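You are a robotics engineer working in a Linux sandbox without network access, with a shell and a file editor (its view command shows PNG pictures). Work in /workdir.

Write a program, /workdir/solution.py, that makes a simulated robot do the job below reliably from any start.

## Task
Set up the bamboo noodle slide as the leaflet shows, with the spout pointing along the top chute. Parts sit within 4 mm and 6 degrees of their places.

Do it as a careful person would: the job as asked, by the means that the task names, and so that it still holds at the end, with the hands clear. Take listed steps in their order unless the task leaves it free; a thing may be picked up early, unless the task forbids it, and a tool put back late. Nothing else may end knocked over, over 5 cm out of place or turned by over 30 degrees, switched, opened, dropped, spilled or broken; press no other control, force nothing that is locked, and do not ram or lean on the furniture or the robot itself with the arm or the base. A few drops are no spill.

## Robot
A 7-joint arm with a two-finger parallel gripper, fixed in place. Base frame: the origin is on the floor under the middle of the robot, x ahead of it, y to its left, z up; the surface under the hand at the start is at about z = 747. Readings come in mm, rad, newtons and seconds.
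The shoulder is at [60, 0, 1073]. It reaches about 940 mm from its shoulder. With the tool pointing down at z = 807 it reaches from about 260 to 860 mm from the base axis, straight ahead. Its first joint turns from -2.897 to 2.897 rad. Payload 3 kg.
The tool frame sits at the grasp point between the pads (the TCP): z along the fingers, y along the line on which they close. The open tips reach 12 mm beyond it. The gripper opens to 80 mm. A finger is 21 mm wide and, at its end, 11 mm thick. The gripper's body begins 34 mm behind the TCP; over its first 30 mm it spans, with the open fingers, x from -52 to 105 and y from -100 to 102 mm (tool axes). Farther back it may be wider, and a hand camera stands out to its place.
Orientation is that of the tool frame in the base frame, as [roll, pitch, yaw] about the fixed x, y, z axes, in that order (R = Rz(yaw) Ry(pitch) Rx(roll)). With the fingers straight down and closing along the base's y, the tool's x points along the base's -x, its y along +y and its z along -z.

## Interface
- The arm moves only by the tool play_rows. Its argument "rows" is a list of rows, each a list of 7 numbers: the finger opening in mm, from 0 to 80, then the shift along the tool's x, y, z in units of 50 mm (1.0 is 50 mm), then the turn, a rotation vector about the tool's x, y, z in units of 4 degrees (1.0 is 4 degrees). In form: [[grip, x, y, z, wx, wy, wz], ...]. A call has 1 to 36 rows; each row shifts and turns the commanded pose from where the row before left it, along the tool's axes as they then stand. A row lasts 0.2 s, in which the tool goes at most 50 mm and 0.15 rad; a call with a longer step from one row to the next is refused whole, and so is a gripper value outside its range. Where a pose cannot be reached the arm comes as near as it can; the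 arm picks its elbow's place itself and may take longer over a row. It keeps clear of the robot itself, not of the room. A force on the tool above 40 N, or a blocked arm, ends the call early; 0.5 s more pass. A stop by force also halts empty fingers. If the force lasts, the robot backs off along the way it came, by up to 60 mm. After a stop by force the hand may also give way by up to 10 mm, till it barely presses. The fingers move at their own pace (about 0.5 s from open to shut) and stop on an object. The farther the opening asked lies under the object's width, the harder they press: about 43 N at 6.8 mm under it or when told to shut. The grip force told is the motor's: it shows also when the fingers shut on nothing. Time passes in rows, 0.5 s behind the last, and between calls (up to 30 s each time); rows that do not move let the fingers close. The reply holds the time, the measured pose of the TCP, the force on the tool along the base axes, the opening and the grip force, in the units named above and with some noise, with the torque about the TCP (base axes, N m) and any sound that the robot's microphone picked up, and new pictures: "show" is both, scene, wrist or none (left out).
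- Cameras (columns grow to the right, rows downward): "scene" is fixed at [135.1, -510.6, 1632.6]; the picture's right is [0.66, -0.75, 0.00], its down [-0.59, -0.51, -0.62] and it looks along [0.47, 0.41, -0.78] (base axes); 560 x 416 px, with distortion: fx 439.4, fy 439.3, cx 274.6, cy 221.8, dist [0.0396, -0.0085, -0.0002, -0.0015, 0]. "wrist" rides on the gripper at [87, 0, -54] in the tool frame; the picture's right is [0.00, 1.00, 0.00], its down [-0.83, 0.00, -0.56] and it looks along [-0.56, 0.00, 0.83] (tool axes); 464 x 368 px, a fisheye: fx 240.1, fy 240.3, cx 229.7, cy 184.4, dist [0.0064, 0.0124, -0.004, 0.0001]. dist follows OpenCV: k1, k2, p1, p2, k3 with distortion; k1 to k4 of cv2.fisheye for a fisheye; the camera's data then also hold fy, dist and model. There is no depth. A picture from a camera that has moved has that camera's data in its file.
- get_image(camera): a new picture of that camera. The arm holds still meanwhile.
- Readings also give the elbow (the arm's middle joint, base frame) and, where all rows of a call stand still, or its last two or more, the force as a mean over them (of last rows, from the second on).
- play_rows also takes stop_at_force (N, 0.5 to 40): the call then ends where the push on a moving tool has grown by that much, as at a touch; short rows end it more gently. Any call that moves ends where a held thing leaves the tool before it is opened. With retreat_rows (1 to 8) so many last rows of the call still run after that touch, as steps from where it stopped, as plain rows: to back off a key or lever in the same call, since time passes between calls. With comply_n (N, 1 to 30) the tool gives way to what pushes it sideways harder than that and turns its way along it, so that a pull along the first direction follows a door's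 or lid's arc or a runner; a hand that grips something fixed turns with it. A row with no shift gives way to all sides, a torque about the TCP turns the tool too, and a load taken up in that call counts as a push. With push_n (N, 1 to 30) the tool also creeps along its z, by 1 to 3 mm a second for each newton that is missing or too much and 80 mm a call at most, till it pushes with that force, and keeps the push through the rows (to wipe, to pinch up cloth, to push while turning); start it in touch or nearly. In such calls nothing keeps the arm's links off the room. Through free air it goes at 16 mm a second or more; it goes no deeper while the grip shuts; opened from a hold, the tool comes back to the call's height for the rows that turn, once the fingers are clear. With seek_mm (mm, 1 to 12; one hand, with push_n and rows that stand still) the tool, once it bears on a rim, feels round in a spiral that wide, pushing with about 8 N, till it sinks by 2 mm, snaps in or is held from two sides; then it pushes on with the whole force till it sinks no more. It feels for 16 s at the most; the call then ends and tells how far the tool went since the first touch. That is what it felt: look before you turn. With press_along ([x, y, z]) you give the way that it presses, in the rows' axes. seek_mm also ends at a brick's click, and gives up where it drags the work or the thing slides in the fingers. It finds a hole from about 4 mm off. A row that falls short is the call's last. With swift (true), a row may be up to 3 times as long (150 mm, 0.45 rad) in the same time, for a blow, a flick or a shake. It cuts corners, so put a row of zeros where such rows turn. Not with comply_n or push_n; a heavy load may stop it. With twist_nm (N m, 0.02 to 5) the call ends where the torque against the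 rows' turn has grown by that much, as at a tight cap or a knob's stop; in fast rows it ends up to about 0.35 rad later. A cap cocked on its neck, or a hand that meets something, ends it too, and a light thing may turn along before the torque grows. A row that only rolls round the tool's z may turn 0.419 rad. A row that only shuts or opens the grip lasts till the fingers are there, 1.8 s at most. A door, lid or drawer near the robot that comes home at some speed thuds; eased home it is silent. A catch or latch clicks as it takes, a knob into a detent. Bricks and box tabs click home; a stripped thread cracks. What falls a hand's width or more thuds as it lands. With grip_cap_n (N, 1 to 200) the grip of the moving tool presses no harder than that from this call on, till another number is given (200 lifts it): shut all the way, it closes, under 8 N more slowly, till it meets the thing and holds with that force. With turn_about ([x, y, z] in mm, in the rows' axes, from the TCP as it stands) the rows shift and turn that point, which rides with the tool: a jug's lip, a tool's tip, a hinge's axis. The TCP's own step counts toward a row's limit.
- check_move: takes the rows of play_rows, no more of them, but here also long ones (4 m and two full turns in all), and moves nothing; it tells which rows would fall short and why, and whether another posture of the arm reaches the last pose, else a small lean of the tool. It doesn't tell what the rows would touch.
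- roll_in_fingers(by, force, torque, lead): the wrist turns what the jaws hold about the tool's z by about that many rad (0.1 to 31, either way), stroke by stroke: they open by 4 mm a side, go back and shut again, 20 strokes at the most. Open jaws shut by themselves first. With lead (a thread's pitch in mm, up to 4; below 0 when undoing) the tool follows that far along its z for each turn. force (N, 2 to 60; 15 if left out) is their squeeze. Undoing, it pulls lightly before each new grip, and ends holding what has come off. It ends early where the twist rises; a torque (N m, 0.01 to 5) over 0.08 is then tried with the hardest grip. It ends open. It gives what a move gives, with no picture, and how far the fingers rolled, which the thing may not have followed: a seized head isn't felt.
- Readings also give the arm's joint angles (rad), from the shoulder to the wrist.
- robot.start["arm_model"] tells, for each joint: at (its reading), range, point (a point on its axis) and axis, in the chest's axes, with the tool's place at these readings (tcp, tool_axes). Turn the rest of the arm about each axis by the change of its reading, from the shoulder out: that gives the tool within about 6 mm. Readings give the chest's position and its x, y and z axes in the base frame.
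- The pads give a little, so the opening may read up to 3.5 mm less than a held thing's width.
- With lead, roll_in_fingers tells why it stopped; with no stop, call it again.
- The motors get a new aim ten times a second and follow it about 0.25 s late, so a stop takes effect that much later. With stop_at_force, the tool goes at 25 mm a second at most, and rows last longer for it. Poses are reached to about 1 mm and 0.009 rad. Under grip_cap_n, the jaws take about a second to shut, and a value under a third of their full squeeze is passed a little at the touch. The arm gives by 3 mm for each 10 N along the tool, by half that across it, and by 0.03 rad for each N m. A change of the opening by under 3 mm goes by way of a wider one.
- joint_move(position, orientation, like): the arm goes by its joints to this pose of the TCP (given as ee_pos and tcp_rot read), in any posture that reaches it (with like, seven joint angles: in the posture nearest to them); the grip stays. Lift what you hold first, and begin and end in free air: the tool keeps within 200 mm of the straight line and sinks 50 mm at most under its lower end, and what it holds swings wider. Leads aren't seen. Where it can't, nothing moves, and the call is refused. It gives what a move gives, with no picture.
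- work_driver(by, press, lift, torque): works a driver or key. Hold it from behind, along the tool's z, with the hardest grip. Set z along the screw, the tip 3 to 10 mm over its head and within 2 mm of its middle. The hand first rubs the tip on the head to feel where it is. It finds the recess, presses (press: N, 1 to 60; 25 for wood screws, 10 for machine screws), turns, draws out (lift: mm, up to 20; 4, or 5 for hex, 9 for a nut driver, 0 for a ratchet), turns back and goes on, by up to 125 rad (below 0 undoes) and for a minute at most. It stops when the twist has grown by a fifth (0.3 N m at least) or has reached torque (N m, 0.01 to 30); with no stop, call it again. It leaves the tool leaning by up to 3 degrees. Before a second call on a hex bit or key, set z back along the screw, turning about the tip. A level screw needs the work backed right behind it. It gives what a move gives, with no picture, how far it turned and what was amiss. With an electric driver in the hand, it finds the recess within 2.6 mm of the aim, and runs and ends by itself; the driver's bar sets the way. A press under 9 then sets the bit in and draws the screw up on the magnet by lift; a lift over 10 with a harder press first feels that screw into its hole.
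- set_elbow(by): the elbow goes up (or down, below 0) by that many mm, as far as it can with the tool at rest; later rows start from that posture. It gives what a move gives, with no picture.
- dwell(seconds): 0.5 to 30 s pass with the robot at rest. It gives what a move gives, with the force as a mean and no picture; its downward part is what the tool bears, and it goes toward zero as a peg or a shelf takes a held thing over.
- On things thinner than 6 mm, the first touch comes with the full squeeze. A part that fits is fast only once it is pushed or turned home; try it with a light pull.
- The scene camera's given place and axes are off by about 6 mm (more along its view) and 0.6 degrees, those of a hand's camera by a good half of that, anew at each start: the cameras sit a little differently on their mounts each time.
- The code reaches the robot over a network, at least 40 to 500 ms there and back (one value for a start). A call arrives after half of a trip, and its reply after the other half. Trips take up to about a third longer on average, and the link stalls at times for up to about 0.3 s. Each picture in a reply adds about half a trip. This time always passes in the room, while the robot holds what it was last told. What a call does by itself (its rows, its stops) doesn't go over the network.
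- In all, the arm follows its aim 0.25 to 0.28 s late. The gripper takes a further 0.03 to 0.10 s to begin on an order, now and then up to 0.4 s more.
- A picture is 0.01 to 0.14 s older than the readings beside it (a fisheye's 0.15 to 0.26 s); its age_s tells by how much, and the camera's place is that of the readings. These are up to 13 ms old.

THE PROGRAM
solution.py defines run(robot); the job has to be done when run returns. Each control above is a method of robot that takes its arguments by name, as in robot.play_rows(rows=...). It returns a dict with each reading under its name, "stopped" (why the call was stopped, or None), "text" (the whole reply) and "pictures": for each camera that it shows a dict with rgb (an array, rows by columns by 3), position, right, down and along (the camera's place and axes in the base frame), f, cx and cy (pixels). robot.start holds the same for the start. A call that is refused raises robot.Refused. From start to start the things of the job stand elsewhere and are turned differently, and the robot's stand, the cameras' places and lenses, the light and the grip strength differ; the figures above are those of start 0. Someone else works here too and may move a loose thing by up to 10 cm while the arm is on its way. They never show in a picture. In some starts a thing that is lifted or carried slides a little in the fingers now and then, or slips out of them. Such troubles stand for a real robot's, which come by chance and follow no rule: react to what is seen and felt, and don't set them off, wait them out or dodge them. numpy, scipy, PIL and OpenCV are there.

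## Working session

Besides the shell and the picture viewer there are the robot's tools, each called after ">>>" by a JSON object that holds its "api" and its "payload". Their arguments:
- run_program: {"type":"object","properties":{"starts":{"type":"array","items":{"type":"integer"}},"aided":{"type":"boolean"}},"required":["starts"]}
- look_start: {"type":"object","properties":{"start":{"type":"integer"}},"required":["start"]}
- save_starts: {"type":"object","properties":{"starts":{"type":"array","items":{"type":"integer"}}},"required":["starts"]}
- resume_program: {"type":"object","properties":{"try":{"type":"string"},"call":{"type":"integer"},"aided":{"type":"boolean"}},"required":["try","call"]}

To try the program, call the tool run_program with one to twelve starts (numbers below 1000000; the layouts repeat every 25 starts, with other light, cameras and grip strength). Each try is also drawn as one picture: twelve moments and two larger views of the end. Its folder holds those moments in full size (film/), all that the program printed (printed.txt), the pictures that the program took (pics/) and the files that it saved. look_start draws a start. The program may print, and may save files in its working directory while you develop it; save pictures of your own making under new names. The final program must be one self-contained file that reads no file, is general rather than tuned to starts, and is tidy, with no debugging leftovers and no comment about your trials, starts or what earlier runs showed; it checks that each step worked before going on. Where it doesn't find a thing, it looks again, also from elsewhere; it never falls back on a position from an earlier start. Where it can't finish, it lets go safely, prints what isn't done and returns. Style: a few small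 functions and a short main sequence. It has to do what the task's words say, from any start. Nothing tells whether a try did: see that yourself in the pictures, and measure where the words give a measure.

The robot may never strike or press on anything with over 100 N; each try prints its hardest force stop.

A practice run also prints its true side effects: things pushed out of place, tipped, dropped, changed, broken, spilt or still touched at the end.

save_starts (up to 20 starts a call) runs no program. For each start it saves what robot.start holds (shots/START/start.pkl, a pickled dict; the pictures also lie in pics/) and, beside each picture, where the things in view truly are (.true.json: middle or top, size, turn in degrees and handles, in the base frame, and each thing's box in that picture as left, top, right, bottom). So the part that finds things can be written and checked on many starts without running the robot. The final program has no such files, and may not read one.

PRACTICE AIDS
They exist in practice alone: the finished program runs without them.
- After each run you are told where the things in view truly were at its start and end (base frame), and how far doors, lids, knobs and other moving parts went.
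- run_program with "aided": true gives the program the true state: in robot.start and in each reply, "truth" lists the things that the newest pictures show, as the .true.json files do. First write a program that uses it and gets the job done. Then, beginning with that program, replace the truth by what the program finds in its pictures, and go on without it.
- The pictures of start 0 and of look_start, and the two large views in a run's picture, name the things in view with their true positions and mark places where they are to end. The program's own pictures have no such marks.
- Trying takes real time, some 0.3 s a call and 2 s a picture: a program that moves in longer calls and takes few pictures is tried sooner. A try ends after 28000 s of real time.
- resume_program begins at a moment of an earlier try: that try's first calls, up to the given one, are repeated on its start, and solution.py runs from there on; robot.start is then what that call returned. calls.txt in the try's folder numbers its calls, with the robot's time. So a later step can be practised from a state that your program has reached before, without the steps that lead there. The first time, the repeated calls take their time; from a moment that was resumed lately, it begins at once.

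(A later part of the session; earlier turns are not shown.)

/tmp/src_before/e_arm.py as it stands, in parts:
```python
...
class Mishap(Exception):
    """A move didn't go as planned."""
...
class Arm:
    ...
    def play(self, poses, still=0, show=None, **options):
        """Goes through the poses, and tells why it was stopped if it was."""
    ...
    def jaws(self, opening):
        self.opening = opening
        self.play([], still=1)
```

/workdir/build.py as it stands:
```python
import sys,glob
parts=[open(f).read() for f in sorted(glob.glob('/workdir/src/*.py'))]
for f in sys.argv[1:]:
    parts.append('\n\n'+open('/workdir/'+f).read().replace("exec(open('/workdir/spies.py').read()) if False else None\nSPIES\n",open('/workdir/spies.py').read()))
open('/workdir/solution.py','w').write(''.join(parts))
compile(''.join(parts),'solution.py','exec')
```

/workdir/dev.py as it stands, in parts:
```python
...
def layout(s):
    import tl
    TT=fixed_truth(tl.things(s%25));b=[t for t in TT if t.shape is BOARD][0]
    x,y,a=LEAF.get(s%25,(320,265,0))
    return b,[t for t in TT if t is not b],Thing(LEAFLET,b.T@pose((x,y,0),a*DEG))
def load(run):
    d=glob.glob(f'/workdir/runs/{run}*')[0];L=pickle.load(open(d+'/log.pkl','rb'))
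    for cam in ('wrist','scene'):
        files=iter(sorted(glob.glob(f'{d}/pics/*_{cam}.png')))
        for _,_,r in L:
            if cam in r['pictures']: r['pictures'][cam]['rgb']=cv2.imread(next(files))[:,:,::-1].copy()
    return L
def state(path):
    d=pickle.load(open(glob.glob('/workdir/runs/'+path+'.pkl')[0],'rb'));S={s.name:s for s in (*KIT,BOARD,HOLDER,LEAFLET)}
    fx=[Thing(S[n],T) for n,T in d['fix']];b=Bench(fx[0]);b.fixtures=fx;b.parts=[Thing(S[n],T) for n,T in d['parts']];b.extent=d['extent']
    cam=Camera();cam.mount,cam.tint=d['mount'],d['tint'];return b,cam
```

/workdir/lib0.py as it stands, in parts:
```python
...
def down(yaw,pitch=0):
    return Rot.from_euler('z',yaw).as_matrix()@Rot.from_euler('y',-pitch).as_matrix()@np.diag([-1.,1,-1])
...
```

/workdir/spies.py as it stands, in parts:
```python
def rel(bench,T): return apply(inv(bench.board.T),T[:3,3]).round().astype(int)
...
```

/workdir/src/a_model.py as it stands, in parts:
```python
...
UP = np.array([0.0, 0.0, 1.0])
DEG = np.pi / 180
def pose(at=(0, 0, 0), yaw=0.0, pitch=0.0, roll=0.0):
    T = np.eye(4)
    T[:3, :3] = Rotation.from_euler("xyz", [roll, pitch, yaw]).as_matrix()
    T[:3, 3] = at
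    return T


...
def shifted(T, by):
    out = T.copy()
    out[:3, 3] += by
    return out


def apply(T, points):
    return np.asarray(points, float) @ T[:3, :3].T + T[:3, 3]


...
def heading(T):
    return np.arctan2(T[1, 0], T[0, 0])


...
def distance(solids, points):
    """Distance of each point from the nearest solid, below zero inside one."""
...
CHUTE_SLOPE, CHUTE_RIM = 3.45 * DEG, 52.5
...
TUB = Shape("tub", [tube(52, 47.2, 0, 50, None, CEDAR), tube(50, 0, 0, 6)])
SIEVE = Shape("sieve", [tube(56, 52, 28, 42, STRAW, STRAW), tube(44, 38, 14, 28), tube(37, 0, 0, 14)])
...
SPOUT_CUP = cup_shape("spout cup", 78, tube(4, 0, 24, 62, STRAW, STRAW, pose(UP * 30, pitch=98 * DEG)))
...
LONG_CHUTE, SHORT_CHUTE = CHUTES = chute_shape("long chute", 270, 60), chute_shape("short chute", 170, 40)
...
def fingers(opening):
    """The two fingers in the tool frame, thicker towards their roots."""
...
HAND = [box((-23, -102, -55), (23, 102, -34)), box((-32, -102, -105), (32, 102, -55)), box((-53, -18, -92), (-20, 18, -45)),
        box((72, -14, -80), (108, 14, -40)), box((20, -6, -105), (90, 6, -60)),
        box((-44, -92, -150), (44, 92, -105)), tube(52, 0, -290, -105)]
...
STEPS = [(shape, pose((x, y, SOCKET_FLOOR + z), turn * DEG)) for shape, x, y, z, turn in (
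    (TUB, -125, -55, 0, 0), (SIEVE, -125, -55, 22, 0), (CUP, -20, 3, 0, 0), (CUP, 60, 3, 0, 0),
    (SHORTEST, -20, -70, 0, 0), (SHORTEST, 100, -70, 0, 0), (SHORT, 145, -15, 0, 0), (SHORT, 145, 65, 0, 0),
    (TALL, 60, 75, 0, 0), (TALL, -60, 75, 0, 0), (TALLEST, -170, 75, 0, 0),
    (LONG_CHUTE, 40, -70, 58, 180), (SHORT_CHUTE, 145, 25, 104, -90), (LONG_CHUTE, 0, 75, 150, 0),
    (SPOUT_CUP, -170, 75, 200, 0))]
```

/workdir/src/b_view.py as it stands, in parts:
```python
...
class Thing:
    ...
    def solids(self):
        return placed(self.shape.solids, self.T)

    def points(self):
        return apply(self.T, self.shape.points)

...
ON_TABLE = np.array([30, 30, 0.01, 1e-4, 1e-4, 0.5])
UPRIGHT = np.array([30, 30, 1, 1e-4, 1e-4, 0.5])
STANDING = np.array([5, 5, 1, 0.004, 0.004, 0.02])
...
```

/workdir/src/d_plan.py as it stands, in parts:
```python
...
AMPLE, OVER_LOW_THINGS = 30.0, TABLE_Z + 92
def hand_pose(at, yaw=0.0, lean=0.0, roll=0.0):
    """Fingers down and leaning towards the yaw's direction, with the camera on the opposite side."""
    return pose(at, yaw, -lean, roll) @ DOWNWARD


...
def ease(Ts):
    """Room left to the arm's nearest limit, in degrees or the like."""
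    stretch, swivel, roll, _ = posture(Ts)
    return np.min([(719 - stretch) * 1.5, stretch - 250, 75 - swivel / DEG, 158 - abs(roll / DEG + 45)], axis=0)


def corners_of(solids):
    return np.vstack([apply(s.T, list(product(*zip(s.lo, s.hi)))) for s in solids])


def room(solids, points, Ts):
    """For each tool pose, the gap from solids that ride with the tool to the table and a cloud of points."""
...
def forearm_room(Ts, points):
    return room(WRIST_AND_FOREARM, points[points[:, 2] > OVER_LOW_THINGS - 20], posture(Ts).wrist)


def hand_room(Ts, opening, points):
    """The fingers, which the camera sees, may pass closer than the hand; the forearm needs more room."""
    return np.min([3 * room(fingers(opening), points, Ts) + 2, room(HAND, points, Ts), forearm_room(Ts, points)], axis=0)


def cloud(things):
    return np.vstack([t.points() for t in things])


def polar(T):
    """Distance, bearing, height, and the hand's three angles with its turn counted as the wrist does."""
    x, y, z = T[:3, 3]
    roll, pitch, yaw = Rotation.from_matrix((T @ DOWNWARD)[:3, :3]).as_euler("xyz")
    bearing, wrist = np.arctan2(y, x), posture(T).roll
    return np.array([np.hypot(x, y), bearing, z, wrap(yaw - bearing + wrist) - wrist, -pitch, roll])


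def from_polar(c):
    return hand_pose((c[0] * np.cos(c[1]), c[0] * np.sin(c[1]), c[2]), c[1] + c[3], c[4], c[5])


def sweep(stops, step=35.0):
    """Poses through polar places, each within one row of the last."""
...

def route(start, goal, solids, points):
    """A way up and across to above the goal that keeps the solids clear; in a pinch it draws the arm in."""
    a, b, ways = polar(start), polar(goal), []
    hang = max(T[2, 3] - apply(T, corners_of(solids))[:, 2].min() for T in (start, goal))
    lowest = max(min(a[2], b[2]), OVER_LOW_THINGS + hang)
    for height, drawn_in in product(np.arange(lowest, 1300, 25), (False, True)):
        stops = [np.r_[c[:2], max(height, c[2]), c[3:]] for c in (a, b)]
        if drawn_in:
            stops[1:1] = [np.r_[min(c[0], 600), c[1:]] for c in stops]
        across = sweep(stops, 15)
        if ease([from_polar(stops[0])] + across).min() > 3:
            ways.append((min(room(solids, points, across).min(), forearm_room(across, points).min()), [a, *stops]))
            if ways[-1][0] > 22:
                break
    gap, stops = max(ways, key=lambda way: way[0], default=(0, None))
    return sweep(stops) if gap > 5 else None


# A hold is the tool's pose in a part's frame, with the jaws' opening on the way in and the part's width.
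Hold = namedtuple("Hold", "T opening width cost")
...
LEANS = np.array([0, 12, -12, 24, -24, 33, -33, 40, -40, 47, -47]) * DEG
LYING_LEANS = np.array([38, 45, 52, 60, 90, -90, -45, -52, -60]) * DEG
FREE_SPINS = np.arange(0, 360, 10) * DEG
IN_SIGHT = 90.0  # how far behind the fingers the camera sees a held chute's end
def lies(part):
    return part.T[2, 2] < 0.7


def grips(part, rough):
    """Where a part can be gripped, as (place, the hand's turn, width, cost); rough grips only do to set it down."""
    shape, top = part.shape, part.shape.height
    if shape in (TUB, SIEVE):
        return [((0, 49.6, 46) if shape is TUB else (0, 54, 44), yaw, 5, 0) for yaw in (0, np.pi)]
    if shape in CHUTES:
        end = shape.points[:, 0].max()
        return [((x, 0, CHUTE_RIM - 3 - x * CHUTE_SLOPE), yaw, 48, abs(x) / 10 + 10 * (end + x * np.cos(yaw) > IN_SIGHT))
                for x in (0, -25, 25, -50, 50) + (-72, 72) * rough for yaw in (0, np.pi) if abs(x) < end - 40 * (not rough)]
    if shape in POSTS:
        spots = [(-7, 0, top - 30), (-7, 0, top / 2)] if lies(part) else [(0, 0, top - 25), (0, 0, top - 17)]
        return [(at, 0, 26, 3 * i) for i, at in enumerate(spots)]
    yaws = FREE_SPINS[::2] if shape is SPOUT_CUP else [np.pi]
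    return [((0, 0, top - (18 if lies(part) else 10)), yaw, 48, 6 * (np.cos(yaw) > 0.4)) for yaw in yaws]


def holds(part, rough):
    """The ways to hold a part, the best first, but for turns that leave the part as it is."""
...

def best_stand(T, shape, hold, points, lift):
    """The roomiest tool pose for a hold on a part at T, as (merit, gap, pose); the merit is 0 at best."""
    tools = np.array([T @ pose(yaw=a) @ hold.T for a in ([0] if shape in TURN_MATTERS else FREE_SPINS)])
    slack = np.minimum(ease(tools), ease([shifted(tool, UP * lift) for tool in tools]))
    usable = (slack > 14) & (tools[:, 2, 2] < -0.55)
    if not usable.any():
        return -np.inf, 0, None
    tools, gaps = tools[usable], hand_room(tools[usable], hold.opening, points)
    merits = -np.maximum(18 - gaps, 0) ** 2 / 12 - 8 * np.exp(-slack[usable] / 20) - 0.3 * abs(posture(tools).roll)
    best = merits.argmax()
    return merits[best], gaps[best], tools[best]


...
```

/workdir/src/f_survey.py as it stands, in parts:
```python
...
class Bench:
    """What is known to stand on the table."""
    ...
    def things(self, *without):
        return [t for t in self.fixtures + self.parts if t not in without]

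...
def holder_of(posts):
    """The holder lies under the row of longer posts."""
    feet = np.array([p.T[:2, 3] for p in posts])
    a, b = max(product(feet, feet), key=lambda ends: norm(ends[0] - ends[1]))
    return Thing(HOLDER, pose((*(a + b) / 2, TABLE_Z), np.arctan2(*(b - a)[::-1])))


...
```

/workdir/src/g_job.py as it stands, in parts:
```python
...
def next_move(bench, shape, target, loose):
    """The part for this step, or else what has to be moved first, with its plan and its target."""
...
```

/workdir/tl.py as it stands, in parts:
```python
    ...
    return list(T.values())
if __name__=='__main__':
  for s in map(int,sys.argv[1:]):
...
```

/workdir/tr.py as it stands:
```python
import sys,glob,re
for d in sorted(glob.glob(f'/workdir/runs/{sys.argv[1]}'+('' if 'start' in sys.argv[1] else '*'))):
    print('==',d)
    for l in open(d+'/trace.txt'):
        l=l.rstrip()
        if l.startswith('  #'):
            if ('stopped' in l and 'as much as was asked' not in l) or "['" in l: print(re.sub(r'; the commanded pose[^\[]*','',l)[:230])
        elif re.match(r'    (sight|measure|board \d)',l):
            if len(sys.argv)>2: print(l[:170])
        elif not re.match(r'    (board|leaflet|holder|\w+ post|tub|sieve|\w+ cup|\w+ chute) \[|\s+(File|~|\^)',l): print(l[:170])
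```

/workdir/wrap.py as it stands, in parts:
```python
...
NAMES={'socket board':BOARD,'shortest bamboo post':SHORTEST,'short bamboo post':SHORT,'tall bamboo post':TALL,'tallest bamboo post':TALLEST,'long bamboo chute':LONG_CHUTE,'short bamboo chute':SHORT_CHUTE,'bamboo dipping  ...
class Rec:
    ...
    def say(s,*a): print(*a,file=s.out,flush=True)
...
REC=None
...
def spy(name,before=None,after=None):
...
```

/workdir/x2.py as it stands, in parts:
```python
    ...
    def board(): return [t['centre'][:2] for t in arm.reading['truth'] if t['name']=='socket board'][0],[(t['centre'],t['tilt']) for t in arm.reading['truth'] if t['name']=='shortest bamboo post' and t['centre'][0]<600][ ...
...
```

View /workdir/v/a.png

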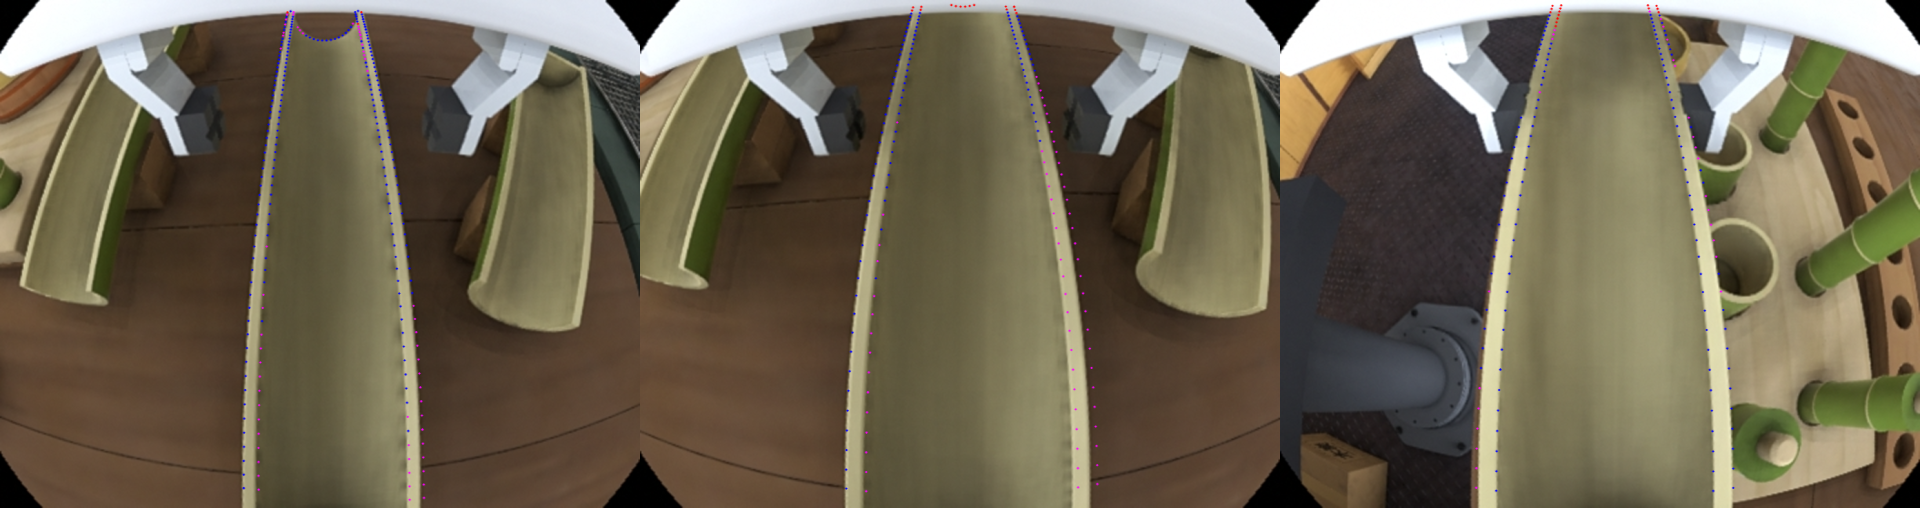

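```bash
cd /workdir && sed -i 's/^UPRIGHT = np.array(\[30, 30, 1, 1e-4, 1e-4, 0.5\])/UPRIGHT = np.array([3, 3, 1, 1e-4, 1e-4, 0.5])/' src/b_view.py && python tr.py 019_start1 | grep -v "insert True" | tail -32 | cut -c1-200; ls runs/019_start3/*.pkl | tail -30 | xargs -n1 basename | tr '\n' ' '; cat t9.py; cat > t17.py <<'E'
from dev import *
bench,cam=state('019_start3/state302')
part=[t for t in bench.parts if t.shape is SHORT_CHUTE][0];others=bench.things(part)
print(part.T[:3,3],heading(part.T)/DEG,[ (t.T[:3,3],heading(t.T)/DEG) for t in bench.parts if t.shape is LONG_CHUTE])
pts=cloud(others)
for h in holds(part,True):
    T=part.T@h.T
    e=min(ease(T),ease(shifted(T,UP*60)))
    if e>0: print(h.T[:3,3],np.degrees(polar(T)[3:5]),h.opening,round(e),hand_room([T],h.opening,pts),room(fingers(h.opening),pts,[T]),room(HAND,pts,[T]),forearm_room([T],pts))
E
python t17.py | head -50
```

```text
CARRY #44 dipping cup [488 144   0] to [-20   3   8] gap 19 pick [ 3. -0.] place [-26.  -0.] cost 0.0
CARRY #57 dipping cup [453 -88   0] to [60  3  8] gap 16 pick [ 2. -0.] place [33. -0.] cost 0.0
CARRY #70 tallest post [-58 180   4] to [320 -40   0] gap 30 pick [ 2. -0.] place [-1. -0.] cost 0.0
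CARRY #85 shortest post [-48 253   0] to [-20 -70   8] gap 15 pick [184.   0.] place [43. -0.] cost 0.0
CARRY #100 tall post [-171  171    4] to [360 120   0] gap 30 pick [ 3. -0.] place [ 6. -0.] cost 0.0
CARRY #113 shortest post [-111  327    0] to [100 -70   8] gap 20 pick [ 0. 24.] place [117.  24.] cost 2.5
CARRY #128 short post [164 197   4] to [145 -15   8] gap 18 pick [-20.  -0.] place [ 1. -0.] cost 0.0
CARRY #141 short post [ -3 184   4] to [145  65   8] gap 16 pick [137. -24.] place [ -0. -24.] cost 2.5
CARRY #154 tall post [360 120   0] to [60 75  8] gap 30 pick [ 6. -0.] place [ 2. -0.] cost 0.0
CARRY #167 tall post [ 53 189   4] to [-60  75   8] gap 17 pick [21. -0.] place [11. -0.] cost 0.0
CARRY #180 tallest post [320 -41   0] to [-170   75    8] gap 30 pick [-1. -0.] place [ 2. -0.] cost 0.0
CARRY #193 long chute [-403   47    0] to [ 40 -70  66] gap 19 pick [-38.  -0.] place [96. -0.] cost 8.0
CARRY #207 short chute [-328   31    0] to [320   0   0] gap 18 pick [152.   0.] place [30. -0.] cost 10.2
CARRY #221 short chute [320   0   0] to [145  25 112] gap 17 pick [27. -0.] place [191.  -0.] cost 0.0
CARRY #235 long chute [-257   41    0] to [  0  75 158] gap 15 pick [152.   0.] place [82. -0.] cost 15.0
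    insert False [ 0.6  1.1 10.5]
    insert False [ 0.9 -0.2 10.2]
    insert False [ 0.7  0.9 10.2]
    insert False [ 0.7  0.8 10.5]
    insert False [ 1.2  1.2 10.2]
    insert False [ 0.9  0.8 10.1]
    insert False [ 1.   1.  10.2]
    insert False [ 0.4  1.  10.1]
MISHAP the long chute doesn't go in (last fit 0.85/23)
CARRY #304 long chute [-256   46   -1] to [  0  75 158] gap 9 pick [154. -24.] place [ 87. -24.] cost 12.5
MISHAP the long chute isn't where it was (last fit 0.16/258)
FIND long chute found [-258   34   -1] est-true [-1.5  0.7 -0.6] tilt 0.0/0 yaw 0.1
CARRY #312 long chute [-258   34   -1] to [  0  75 158] gap 9 pick [153.  -0.] place [84. -0.] cost 12.5
MISHAP the long chute isn't where it was (last fit 0.04/230)
FIND long chute found [-295  116   -1] est-true [-1.3  0.8 -1. ] tilt 0.0/0 yaw -0.7
CARRY #321 long chute [-295  116   -1] to [  0  75 158] gap 11 pick [-29. -12.] place [-98. -12.] cost 5.6
CARRY #335 spout cup [462  -2   0] to [-170   75  208] gap 30 pick [61. -0.] place [-28.  -0.] cost 0.0
log.pkl state107.pkl state122.pkl state135.pkl state148.pkl state161.pkl state174.pkl state18.pkl state187.pkl state200.pkl state215.pkl state287.pkl state301.pkl state32.pkl state45.pkl state59.pkl state73.pkl state81.pkl state94.pkl from dev import *
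def gap(p,target,O):
    pl=plan(p,target,O);return (pl.gap if pl else -99),pl
for s in map(int,sys.argv[1:]):
    b,P,leaf=layout(s);loose=list(P);out=[];t0=time.time();spots=[]
    oth=lambda *x:[b,leaf]+[o for o in P if o not in x]
    def carry(p,pl,target):
        r=route(pl.pick,pl.place,HAND+fingers(pl.hold.width)+placed(p.shape.solids,inv(pl.pick)@p.T),cloud(oth(p)))
        if pl.gap<12 or r is None or abs(polar(pl.pick)[4])>.5: out.append(f'{p.shape.name}:{pl.gap:.0f}/{polar(pl.pick)[4]/DEG:.0f}'+(' NOROUTE' if r is None else ''))
        if p.T[2,3]<748: spots.append(pose(p.T[:3,3]))
        p.T=target
    for shape,spot in STEPS:
        target=b.T@spot
        for k in range(6):
            (g,pl),p=max([(gap(p,target,oth(p)),p) for p in loose if p.shape is shape],key=lambda c:c[0][0])
            if g>=7: break
            C=[o for o in loose if o.shape in POSTS and o.shape.height>shape.height and norm(o.T[:2,3]-p.T[:2,3])<330]
            C=[(gap(p,target,oth(p,o))[0]+o.shape.height/100,o) for o in C]
            if not C: break
            o=max(C,key=lambda c:c[0])[1]
            sp=max(spots,key=lambda T:min(norm(q.T[:2,3]-T[:2,3]) for q in P if q is not o))
            g2,pl2=gap(o,sp,oth(o));out.append(f'park {o.shape.name[:-5]} ({g:.0f})')
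            if pl2 is None: out.append('NOPARK');break
            carry(o,pl2,sp)
        if pl is None: out.append(f'{shape.name}:NONE r{norm(p.T[:2,3]):.0f}');p.T=target
        else: carry(p,pl,target)
        loose.remove(p)
    print(s,round(time.time()-t0),'s',' | '.join(out),flush=True)Traceback (most recent call last):
  File "/workdir/t17.py", line 2, in <module>
    bench,cam=state('019_start3/state302')
              ~~~~~^^^^^^^^^^^^^^^^^^^^^^^
  File "/workdir/dev.py", line 46, in state
    d=pickle.load(open(glob.glob('/workdir/runs/'+path+'.pkl')[0],'rb'));S={s.name:s for s in (*KIT,BOARD,HOLDER,LEAFLET)}
                       ~~~~~~~~~~~~~~~~~~~~~~~~~~~~~~~~~~~~~~~^^^
IndexError: list index out of range
```

```bash
cd /workdir && sed -i 's/state302/state301/' t17.py && python t17.py | head -50
```

```text
[630.1  655.12 747.  ] -26.5460766973914 [(array([490.62, 120.86, 813.  ]), np.float64(92.26846698372793)), (array([561.01, 433.66, 747.  ]), np.float64(-1.7931083154242462))]
```

```bash
cd /workdir && cat tl.py | head -20; cat > t18.py <<'E'
from dev import *
def bench_of(s):
    b,P,leaf=layout(s);bench=Bench(b);bench.parts=list(P)
    bench.fixtures+=[leaf,holder_of([t for t in P if t.shape in POSTS[1:]])]
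    bench.extent=cv2.convexHull(cloud(bench.things())[:, :2].astype(np.float32));return bench
def dry(bench):
    out=[];n=0
    try:
        for n in range(30):
            placed=bench.placed()
            if None not in placed: break
            shape,spot=STEPS[placed.index(None)];loose=[t for t in bench.parts if t not in placed]
            part,move,T=next_move(bench,shape,bench.board.T@spot,loose)
            r=route(shifted(move.pick,UP*30),shifted(move.place,UP*40),HAND+fingers(move.hold.width)+placed_(part.shape.solids,inv(move.hold.T)),cloud(bench.things(part)))
            final=np.allclose(T,bench.board.T@spot)
            c=np.degrees(polar(move.pick)[4:6]).round()
            if not final or move.gap<11 or r is None or abs(c[0])>30: out.append(('' if final else 'park ')+f"{part.shape.name.replace(' post','')}:{move.gap:.0f}/{c[0]:.0f}"+(f"/r{c[1]:.0f}" if c[1] else '')+(' NOROUTE' if r is None else ''))
            part.T=T
        else: out.append('LOOP')
    except Defeat as e: out.append('DEFEAT '+str(e))
    return out
placed_=placed
if __name__=='__main__':
  for s in map(int,sys.argv[1:]):
    t0=time.time();out=dry(bench_of(s));print(s,round(time.time()-t0),'s',' | '.join(out),flush=True)
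E
export OMP_NUM_THREADS=1 OPENBLAS_NUM_THREADS=1; (python t18.py $(seq 0 12) > o1.txt &  python t18.py $(seq 13 24) > o2.txt; wait); cat o1.txt o2.txt
```

```text
import json,pickle,numpy as np,sys
def things(s):
    T={}
    for c in ('scene','wrist'):
        for t in json.load(open(f'shots/{s}/pics/000_{c}.true.json'))['things']:
            T[(t['name'],tuple(t['centre']))]=t
    return list(T.values())
if __name__=='__main__':
  for s in map(int,sys.argv[1:]):
    T=things(s)
    b=[t for t in T if t['name']=='socket board'][0]
    a=np.radians(b['yaw']);R=np.array([[np.cos(a),-np.sin(a)],[np.sin(a),np.cos(a)]])
    print('start',s,'board',b['centre'],b['yaw'],len(T))
    for t in sorted(T,key=lambda t:t['name']):
        if t is b: continue
        p=R.T@(np.array(t['centre'][:2])-b['centre'][:2])
        print(f"   {t['name']:22s} {p[0]:6.0f} {p[1]:6.0f} z{t['foot_top_z']} yaw {(t['yaw']-b['yaw']+180)%360-180:5.0f} tilt {t['tilt']} r {np.hypot(*t['centre'][:2]):.0f}", {k:v for k,v in t.items() if k not in('name','centre','size','yaw','tilt','foot_top_z','box')} or '')
Still running in the background as job /tmp/bash_jobs.1000/1bbd359620e7 (pid 4790).
```

```bash
cd /workdir && sleep 120; cat o1.txt o2.txt
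```

```text
0 51 s shortest:8/-0 | park tallest:30/-0
1 76 s park tallest:30/-0 | park tall:30/-0 | short chute:7/-0
2 94 s park tall:27/-0 | park tallest:30/-0 | park long chute:10/24
3 68 s park tallest:30/-0 | DEFEAT no way to grip the short chute
4 45 s park tallest:30/-0 | short chute:9/24
5 33 s park tallest:30/-0
6 42 s park tallest:30/-0
7 58 s park tallest:30/-0 | park short:16/-24 | shortest:19/-40
8 56 s park tallest:30/-0 | shortest:10/-12
9 96 s shortest:13/-33 | park tallest:30/12 | park short:16/-24 | park tall:20/-0 | park short chute:17/-0
10 80 s park tall:25/12 | park tall:27/-0 | park tallest:30/-0 | shortest:11/-33
13 84 s park tallest:30/-0 | shortest:14/-33 | park tall:30/-0
14 66 s park tallest:30/-0 | park short:16/-24
15 54 s park tall:19/24 | shortest:19/-33 | park tallest:30/12
16 48 s shortest:8/-12 | park tall:28/-0
17 82 s shortest:8/-40 | park tall:24/12 | park short:13/24 | park long chute:30/24
18 66 s park tall:25/12 | park tallest:30/-0 | long chute:9/-12
19 61 s park tall:25/12 | shortest:9/-40 | park tallest:30/-0
20 72 s park tallest:30/12 | DEFEAT no way to grip the long chute
21 88 s park tall:27/-0 | park tallest:30/-0 | park tall:23/-0
22 45 s dipping cup:4/24 | park tallest:30/-0
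```

```bash
cd /workdir && cat o1.txt o2.txt | grep -E "^(11|12|23|24) "; python - <<'E'
p='src/d_plan.py';s=open(p).read()
a=s.index('def grips(part, rough):');b=s.index('def best_stand(')
s=s[:a]+'''def chute_grips(shape, rough):
    """Across the trough; rough grips, far out or tilted sideways between the feet, only do to set it down."""
    end, feet = shape.points[:, 0].max(), shape.solids[-1].hi[0] - 14
    ways = [(x, 0) for x in (0, -25, 25, -50, 50, -72, 72) if abs(x) < end - 40 or rough]
    if rough:
        ways += product((0, -feet - 30, feet + 30), np.array([14, -14, 25, -25]) * DEG)
    return [(pose((x, 0, CHUTE_RIM - 3 - x * CHUTE_SLOPE), yaw, roll=tilt) @ pose(-UP * 9 * abs(tilt)), 48,
             abs(x) / 10 + 25 * abs(tilt) + 10 * (end + x * np.cos(yaw) > IN_SIGHT and not rough))
            for (x, tilt), yaw in product(ways, (0, np.pi))]


def grips(part, rough):
    """Where a part can be gripped, as (frame, width, cost); the jaws close along the frame's y."""
    shape, top = part.shape, part.shape.height
    if shape in (TUB, SIEVE):
        return [(pose((0, 49.6, 46) if shape is TUB else (0, 54, 44), yaw), 5, 0) for yaw in (0, np.pi)]
    if shape in CHUTES:
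        return chute_grips(shape, rough)
    if shape in POSTS:
        spots = [(-7, 0, top - 30), (-7, 0, top / 2)] if lies(part) else [(0, 0, top - 25), (0, 0, top - 17)]
        return [(pose(at), 26, 3 * i) for i, at in enumerate(spots)]
    yaws = FREE_SPINS[::2] if shape is SPOUT_CUP else [np.pi]
    return [(pose(UP * (top - (18 if lies(part) else 10)), yaw), 48, 6 * (np.cos(yaw) > 0.4)) for yaw in yaws]


def holds(part, rough):
    """The ways to hold a part, the best first, but for turns that leave the part as it is."""
    every = [Hold(frame @ hand_pose((0, 0, 0), 0, lean), width + spare, width, cost + extra + 14 * min(lean ** 2, 0.7))
             for (frame, width, cost), lean, (spare, extra)
             in product(grips(part, rough), LYING_LEANS if lies(part) else LEANS, ((22, 0), (10, 3)))]
    gaps = [distance(HAND, apply(inv(h.T), part.shape.points)).min() for h in every]
    every = [h._replace(cost=h.cost + 6 * sum(np.allclose(h.T, T) for T in part.failed_holds)) for h in every]
    return sorted((h for h, gap in zip(every, gaps) if gap > 5), key=lambda h: h.cost)


'''+s[b:]
open(p,'w').write(s)
E
export OMP_NUM_THREADS=1 OPENBLAS_NUM_THREADS=1; (python t18.py 3 17 > o1.txt &  python t18.py 20 2 > o2.txt; wait); cat o1.txt o2.txt; python tl.py 20 22 | cut -c1-90
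```

```text
11 49 s shortest:14/-33 | shortest:11/12 | park tallest:30/-0
23 48 s park tallest:30/-0 | long chute:3/12
3 58 s park tallest:30/-0 | park short chute:20/-11/r-25
17 68 s shortest:8/-40 | park tall:24/12 | park short:13/24
12 62 s park tallest:30/-0 | shortest:11/33
20 66 s park tallest:30/12 | park long chute:30/-0/r-14 | long chute:30/-24 NOROUTE
2 81 s park tall:27/-0 | park tallest:30/-0 | long chute:10/24
24 98 s park tallest:30/12 | park short:16/-24 | park tall:20/-0 | short chute:7/-0
start 20 board [336.0, 461.0, 760.0] -49.0 16
   bamboo dipping cup        484    110 z[747.0, 802.0] yaw    60 tilt 0 r 756 
   bamboo dipping cup        314    -66 z[747.0, 802.0] yaw    89 tilt 0 r 524 
   bamboo spout cup          371    172 z[747.0, 825.0] yaw    87 tilt 0 r 768 
   long bamboo chute        -273     28 z[747.0, 807.0] yaw    92 tilt 0 r 708 
   long bamboo chute        -520    -55 z[747.0, 807.0] yaw  -135 tilt 0 r 818 
   short bamboo chute       -348      6 z[747.0, 804.0] yaw   -86 tilt 0 r 737 
   short bamboo post         -24    187 z[751.0, 867.0] yaw     4 tilt 0 r 758 
   short bamboo post         143    199 z[751.0, 867.0] yaw     4 tilt 0 r 755 
   shortest bamboo post     -129    258 z[747.0, 817.0] yaw   102 tilt 0 r 853 
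   shortest bamboo post      194    245 z[747.0, 817.0] yaw   -74 tilt 0 r 803 
   small cedar tub           427     -3 z[747.0, 797.0] yaw    87 tilt 0 r 629 
   tall bamboo post         -192    175 z[751.0, 913.0] yaw     4 tilt 0 r 798 
   tall bamboo post           31    191 z[751.0, 913.0] yaw     4 tilt 0 r 754 
   tallest bamboo post       -81    183 z[751.0, 963.0] yaw     4 tilt 0 r 768 
   woven noodle sieve        271    121 z[747.0, 789.0] yaw     4 tilt 0 r 692 
start 22 board [392.0, 404.0, 760.0] -42.0 16
   bamboo dipping cup        557    123 z[747.0, 802.0] yaw   -28 tilt 0 r 896 
   bamboo dipping cup        534   -124 z[747.0, 802.0] yaw   130 tilt 0 r 707 
   bamboo spout cup          516     32 z[747.0, 825.0] yaw  -166 tilt 0 r 801 
   long bamboo chute        -257     35 z[747.0, 807.0] yaw    85 tilt 0 r 642 
   long bamboo chute        -381     36 z[747.0, 807.0] yaw  -100 tilt 0 r 699 
   short bamboo chute       -503     84 z[747.0, 804.0] yaw   -86 tilt 0 r 806 
   short bamboo post          12    181 z[751.0, 867.0] yaw    -6 tilt 0 r 745 
   short bamboo post         179    165 z[751.0, 867.0] yaw    -6 tilt 0 r 754 
   shortest bamboo post     -269    236 z[747.0, 817.0] yaw  -106 tilt 0 r 836 
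   shortest bamboo post      -50    282 z[747.0, 817.0] yaw  -121 tilt 0 r 845 
   small cedar tub           287     -2 z[747.0, 797.0] yaw  -105 tilt 0 r 640 
   tall bamboo post         -156    197 z[751.0, 913.0] yaw    -6 tilt 0 r 772 
   tall bamboo post           67    175 z[751.0, 913.0] yaw    -6 tilt 0 r 743 
   tallest bamboo post       -44    186 z[751.0, 963.0] yaw    -6 tilt 0 r 749 
   woven noodle sieve        334    163 z[747.0, 789.0] yaw  -147 tilt 0 r 808 
```

```bash
cd /workdir && cat > t19.py <<'E'
from t18 import *
def upto(s,n):
    bench=bench_of(s)
    for shape,spot in STEPS[:n]:
        placed=bench.placed();T=bench.board.T@spot
        p=min((t for t in bench.parts if t.shape is shape and t not in placed),key=lambda t:norm(t.T[:2,3]));p.T=T
    return bench
if __name__=='__main__':
  for s in (20,23):
    bench=upto(s,11)
    for k in range(6):
        placed=bench.placed()
        if None not in placed: break
        shape,spot=STEPS[placed.index(None)];loose=[t for t in bench.parts if t not in placed]
        part,move,T=next_move(bench,shape,bench.board.T@spot,loose);pts=cloud(bench.things(part))
        r=route(shifted(move.pick,UP*30),shifted(move.place,UP*40),HAND+fingers(move.hold.width)+placed_(part.shape.solids,inv(move.hold.T)),pts)
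        print(s,part.shape.name,move.hold.T[:3,3],round(move.gap),r is None)
        for X in (move.pick,move.place): print('   ',polar(X)*[1,57,1,57,57,57],[round(float(ease(shifted(X,UP*h)))) for h in (0,60,120,180,240)],room(fingers(move.hold.opening),pts,[X]),room(HAND,pts,[X]),forearm_room([X],pts))
        part.T=T
E
python t19.py
```

```text
20 long chute [-50.     0.    52.51] 15 False
    [666.09  77.34 799.51 -34.56  -0.     0.  ] [73, 73, 73, 73, 73] [5.6] [14.51] [30.]
    [487.47  45.18 865.51  85.15  -0.     0.  ] [75, 75, 75, 75, 75] [30.] [30.] [30.]
20 short chute [ 0.   0.  49.5] 23 False
    [736.57  80.83 796.5  -36.07  -0.     0.  ] [72, 72, 72, 72, 72] [8.76] [22.88] [30.]
    [581.29  39.07 908.5    1.72  -0.     0.  ] [75, 75, 75, 75, 75] [30.] [30.] [30.]
20 long chute [ 0.   -0.53 47.37] 30 False
    [818.88  92.81 794.37  82.29  -0.   -13.93] [37, 45, 45, 38, 22] [24.35] [30.] [30.]
    [748.08  94.81 794.37  35.52  -0.   -13.93] [60, 61, 61, 62, 62] [24.35] [30.] [30.]
20 long chute [-50.     0.    52.51] 30 True
    [707.75  92.49 799.51  37.83 -23.88   0.  ] [18, 20, 15, 2, -18] [30.] [30.] [30.]
    [ 655.51   56.42  957.51 -105.16  -23.88   -0.  ] [23, 20, 17, 14, 11] [30.] [30.] [30.]
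20 spout cup [ 0.  0. 68.] 30 False
    [749.25  22.02 815.   115.27  -0.     0.  ] [75, 75, 75, 75, 75] [30.] [30.] [30.]
    [ 697.63   65.9  1023.    -15.16   -0.      0.  ] [75, 75, 75, 57, 9] [30.] [30.] [30.]
23 long chute [-50.     0.    52.51] 26 False
    [759.12  37.93 799.51 -32.95  -0.     0.  ] [75, 75, 75, 75, 75] [30.] [26.37] [30.]
    [487.76  -1.54 865.51  92.07  -0.     0.  ] [75, 75, 75, 75, 75] [30.] [30.] [30.]
23 short chute [25.    0.   47.99] 30 False
    [881.82  44.32 794.99 -34.37  23.88  -0.  ] [32, 42, 44, 39, 26] [30.] [30.] [30.]
    [562.53  -6.8  906.99   7.8   23.88  -0.  ] [61, 66, 68, 69, 70] [30.] [30.] [30.]
23 long chute [-0.   -0.53 47.37] 19 False
    [796.34  26.94 794.37 159.1   -0.    13.93] [53, 52, 51, 48, 29] [24.35] [30.] [18.51]
    [784.24  41.22 794.37   4.54  -0.    13.93] [60, 60, 61, 61, 61] [24.35] [30.] [30.]
23 long chute [50.    0.   46.49] 30 False
    [734.45  40.87 793.49   4.89  -0.     0.  ] [75, 75, 75, 75, 75] [30.] [30.] [30.]
    [632.54   2.64 951.49  87.89  -0.     0.  ] [75, 75, 75, 75, 75] [30.] [30.] [30.]
23 spout cup [ 0.  0. 68.] 30 False
    [675.09 -35.42 815.   -18.3   -0.     0.  ] [75, 75, 75, 75, 75] [30.] [30.] [30.]
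    [ 675.69   21.54 1023.      9.3    -0.      0.  ] [75, 75, 75, 75, 75] [30.] [30.] [30.]
```

```bash
cd /workdir && python - <<'E'
p='src/d_plan.py';s=open(p).read()
a=s.index('def route(');b=s.index('# A hold is')
s=s[:a]+'''def raised(c, height):
    """A polar place lifted to a height, or as near to it as the arm gets."""
    places = [np.r_[c[:2], z, c[3:]] for z in np.linspace(c[2], max(height, c[2]), 12)]
    return places[int(np.cumprod(ease([from_polar(p) for p in places[1:]]) > 6).sum())]


def route(start, goal, solids, points):
    """A way up and across to above the goal that keeps the solids clear; in a pinch it draws the arm in."""
    a, b, ways = polar(start), polar(goal), []
    hang = max(T[2, 3] - apply(T, corners_of(solids))[:, 2].min() for T in (start, goal))
    lowest = max(min(a[2], b[2]), OVER_LOW_THINGS + hang)
    for height, drawn_in in product(np.arange(lowest, 1300, 25), (False, True)):
        stops = [raised(c, height) for c in (a, b)]
        if drawn_in:
            stops[1:1] = [np.r_[min(c[0], 600), c[1], max(height, c[2]), c[3], 0, 0] for c in stops]
        across = sweep(stops, 15)
        if ease(across).min() > 3:
            ways.append((min(room(solids, points, across).min(), forearm_room(across, points).min()), [a, *stops]))
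            if ways[-1][0] > 22:
                break
    gap, stops = max(ways, key=lambda way: way[0], default=(0, None))
    return sweep(stops) if gap > 5 else None


'''+s[b:]
open(p,'w').write(s)
E
cat > x3.py <<'E'
# dev: drop things on purpose in transit
import random
_cross=Arm.cross;DROPS=[0];RNG=random.Random(int(time.time()*1000)+id(DROPS))
def _cross2(s,goal,things):
    if s.load and norm((goal-s.T)[:2,3])>60 and DROPS[0]<5 and RNG.random()<DROP_P.get(s.load.shape.name.split()[-1],0):
        DROPS[0]+=1
        solids = HAND + fingers(max(s.width, s.opening)) + s.load.solids()
        way = route(s.aim, goal, solids, cloud(things));k=RNG.randint(1,len(way))
        s.play(way[:k]);REC.say('DROP',s.load.shape.name,k,'of',len(way),'foot height',round((s.T@s.load.T)[2,3]-747))
        s.jaws(s.width+8);s.play([],still=2);s.jaws(0);raise Mishap('dropped on purpose')
    return _cross(s,goal,things)
Arm.cross=_cross2
DROP_P=dict(tub=.15,sieve=.2,cup=.3,post=.25,chute=.3)
spy('take_stock',before=lambda arm,bench:REC.say('STOCK',[t.shape.name for t in bench.lost]))
def _tr(bench,part,chart):
    c=[t for t in REC.last.get('truth',[]) if NAMES.get(t['name']) is part.shape]
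    REC.say('   truth',[(rel(bench,pose(t['centre'])).tolist(),t['tilt']) for t in c])
spy('find_again',before=_tr)
E
python t19.py | grep -v "^  "; python build.py wrap.py x3.py
```

```text
20 long chute [-50.     0.    52.51] 15 False
20 short chute [ 0.   0.  49.5] 23 False
20 long chute [ 0.   -0.53 47.37] 30 False
20 long chute [-50.     0.    52.51] 30 False
20 spout cup [ 0.  0. 68.] 30 False
23 long chute [-50.     0.    52.51] 26 False
23 short chute [25.    0.   47.99] 30 False
23 long chute [-0.   -0.53 47.37] 19 False
23 long chute [50.    0.   46.49] 30 False
23 spout cup [ 0.  0. 68.] 30 False
```

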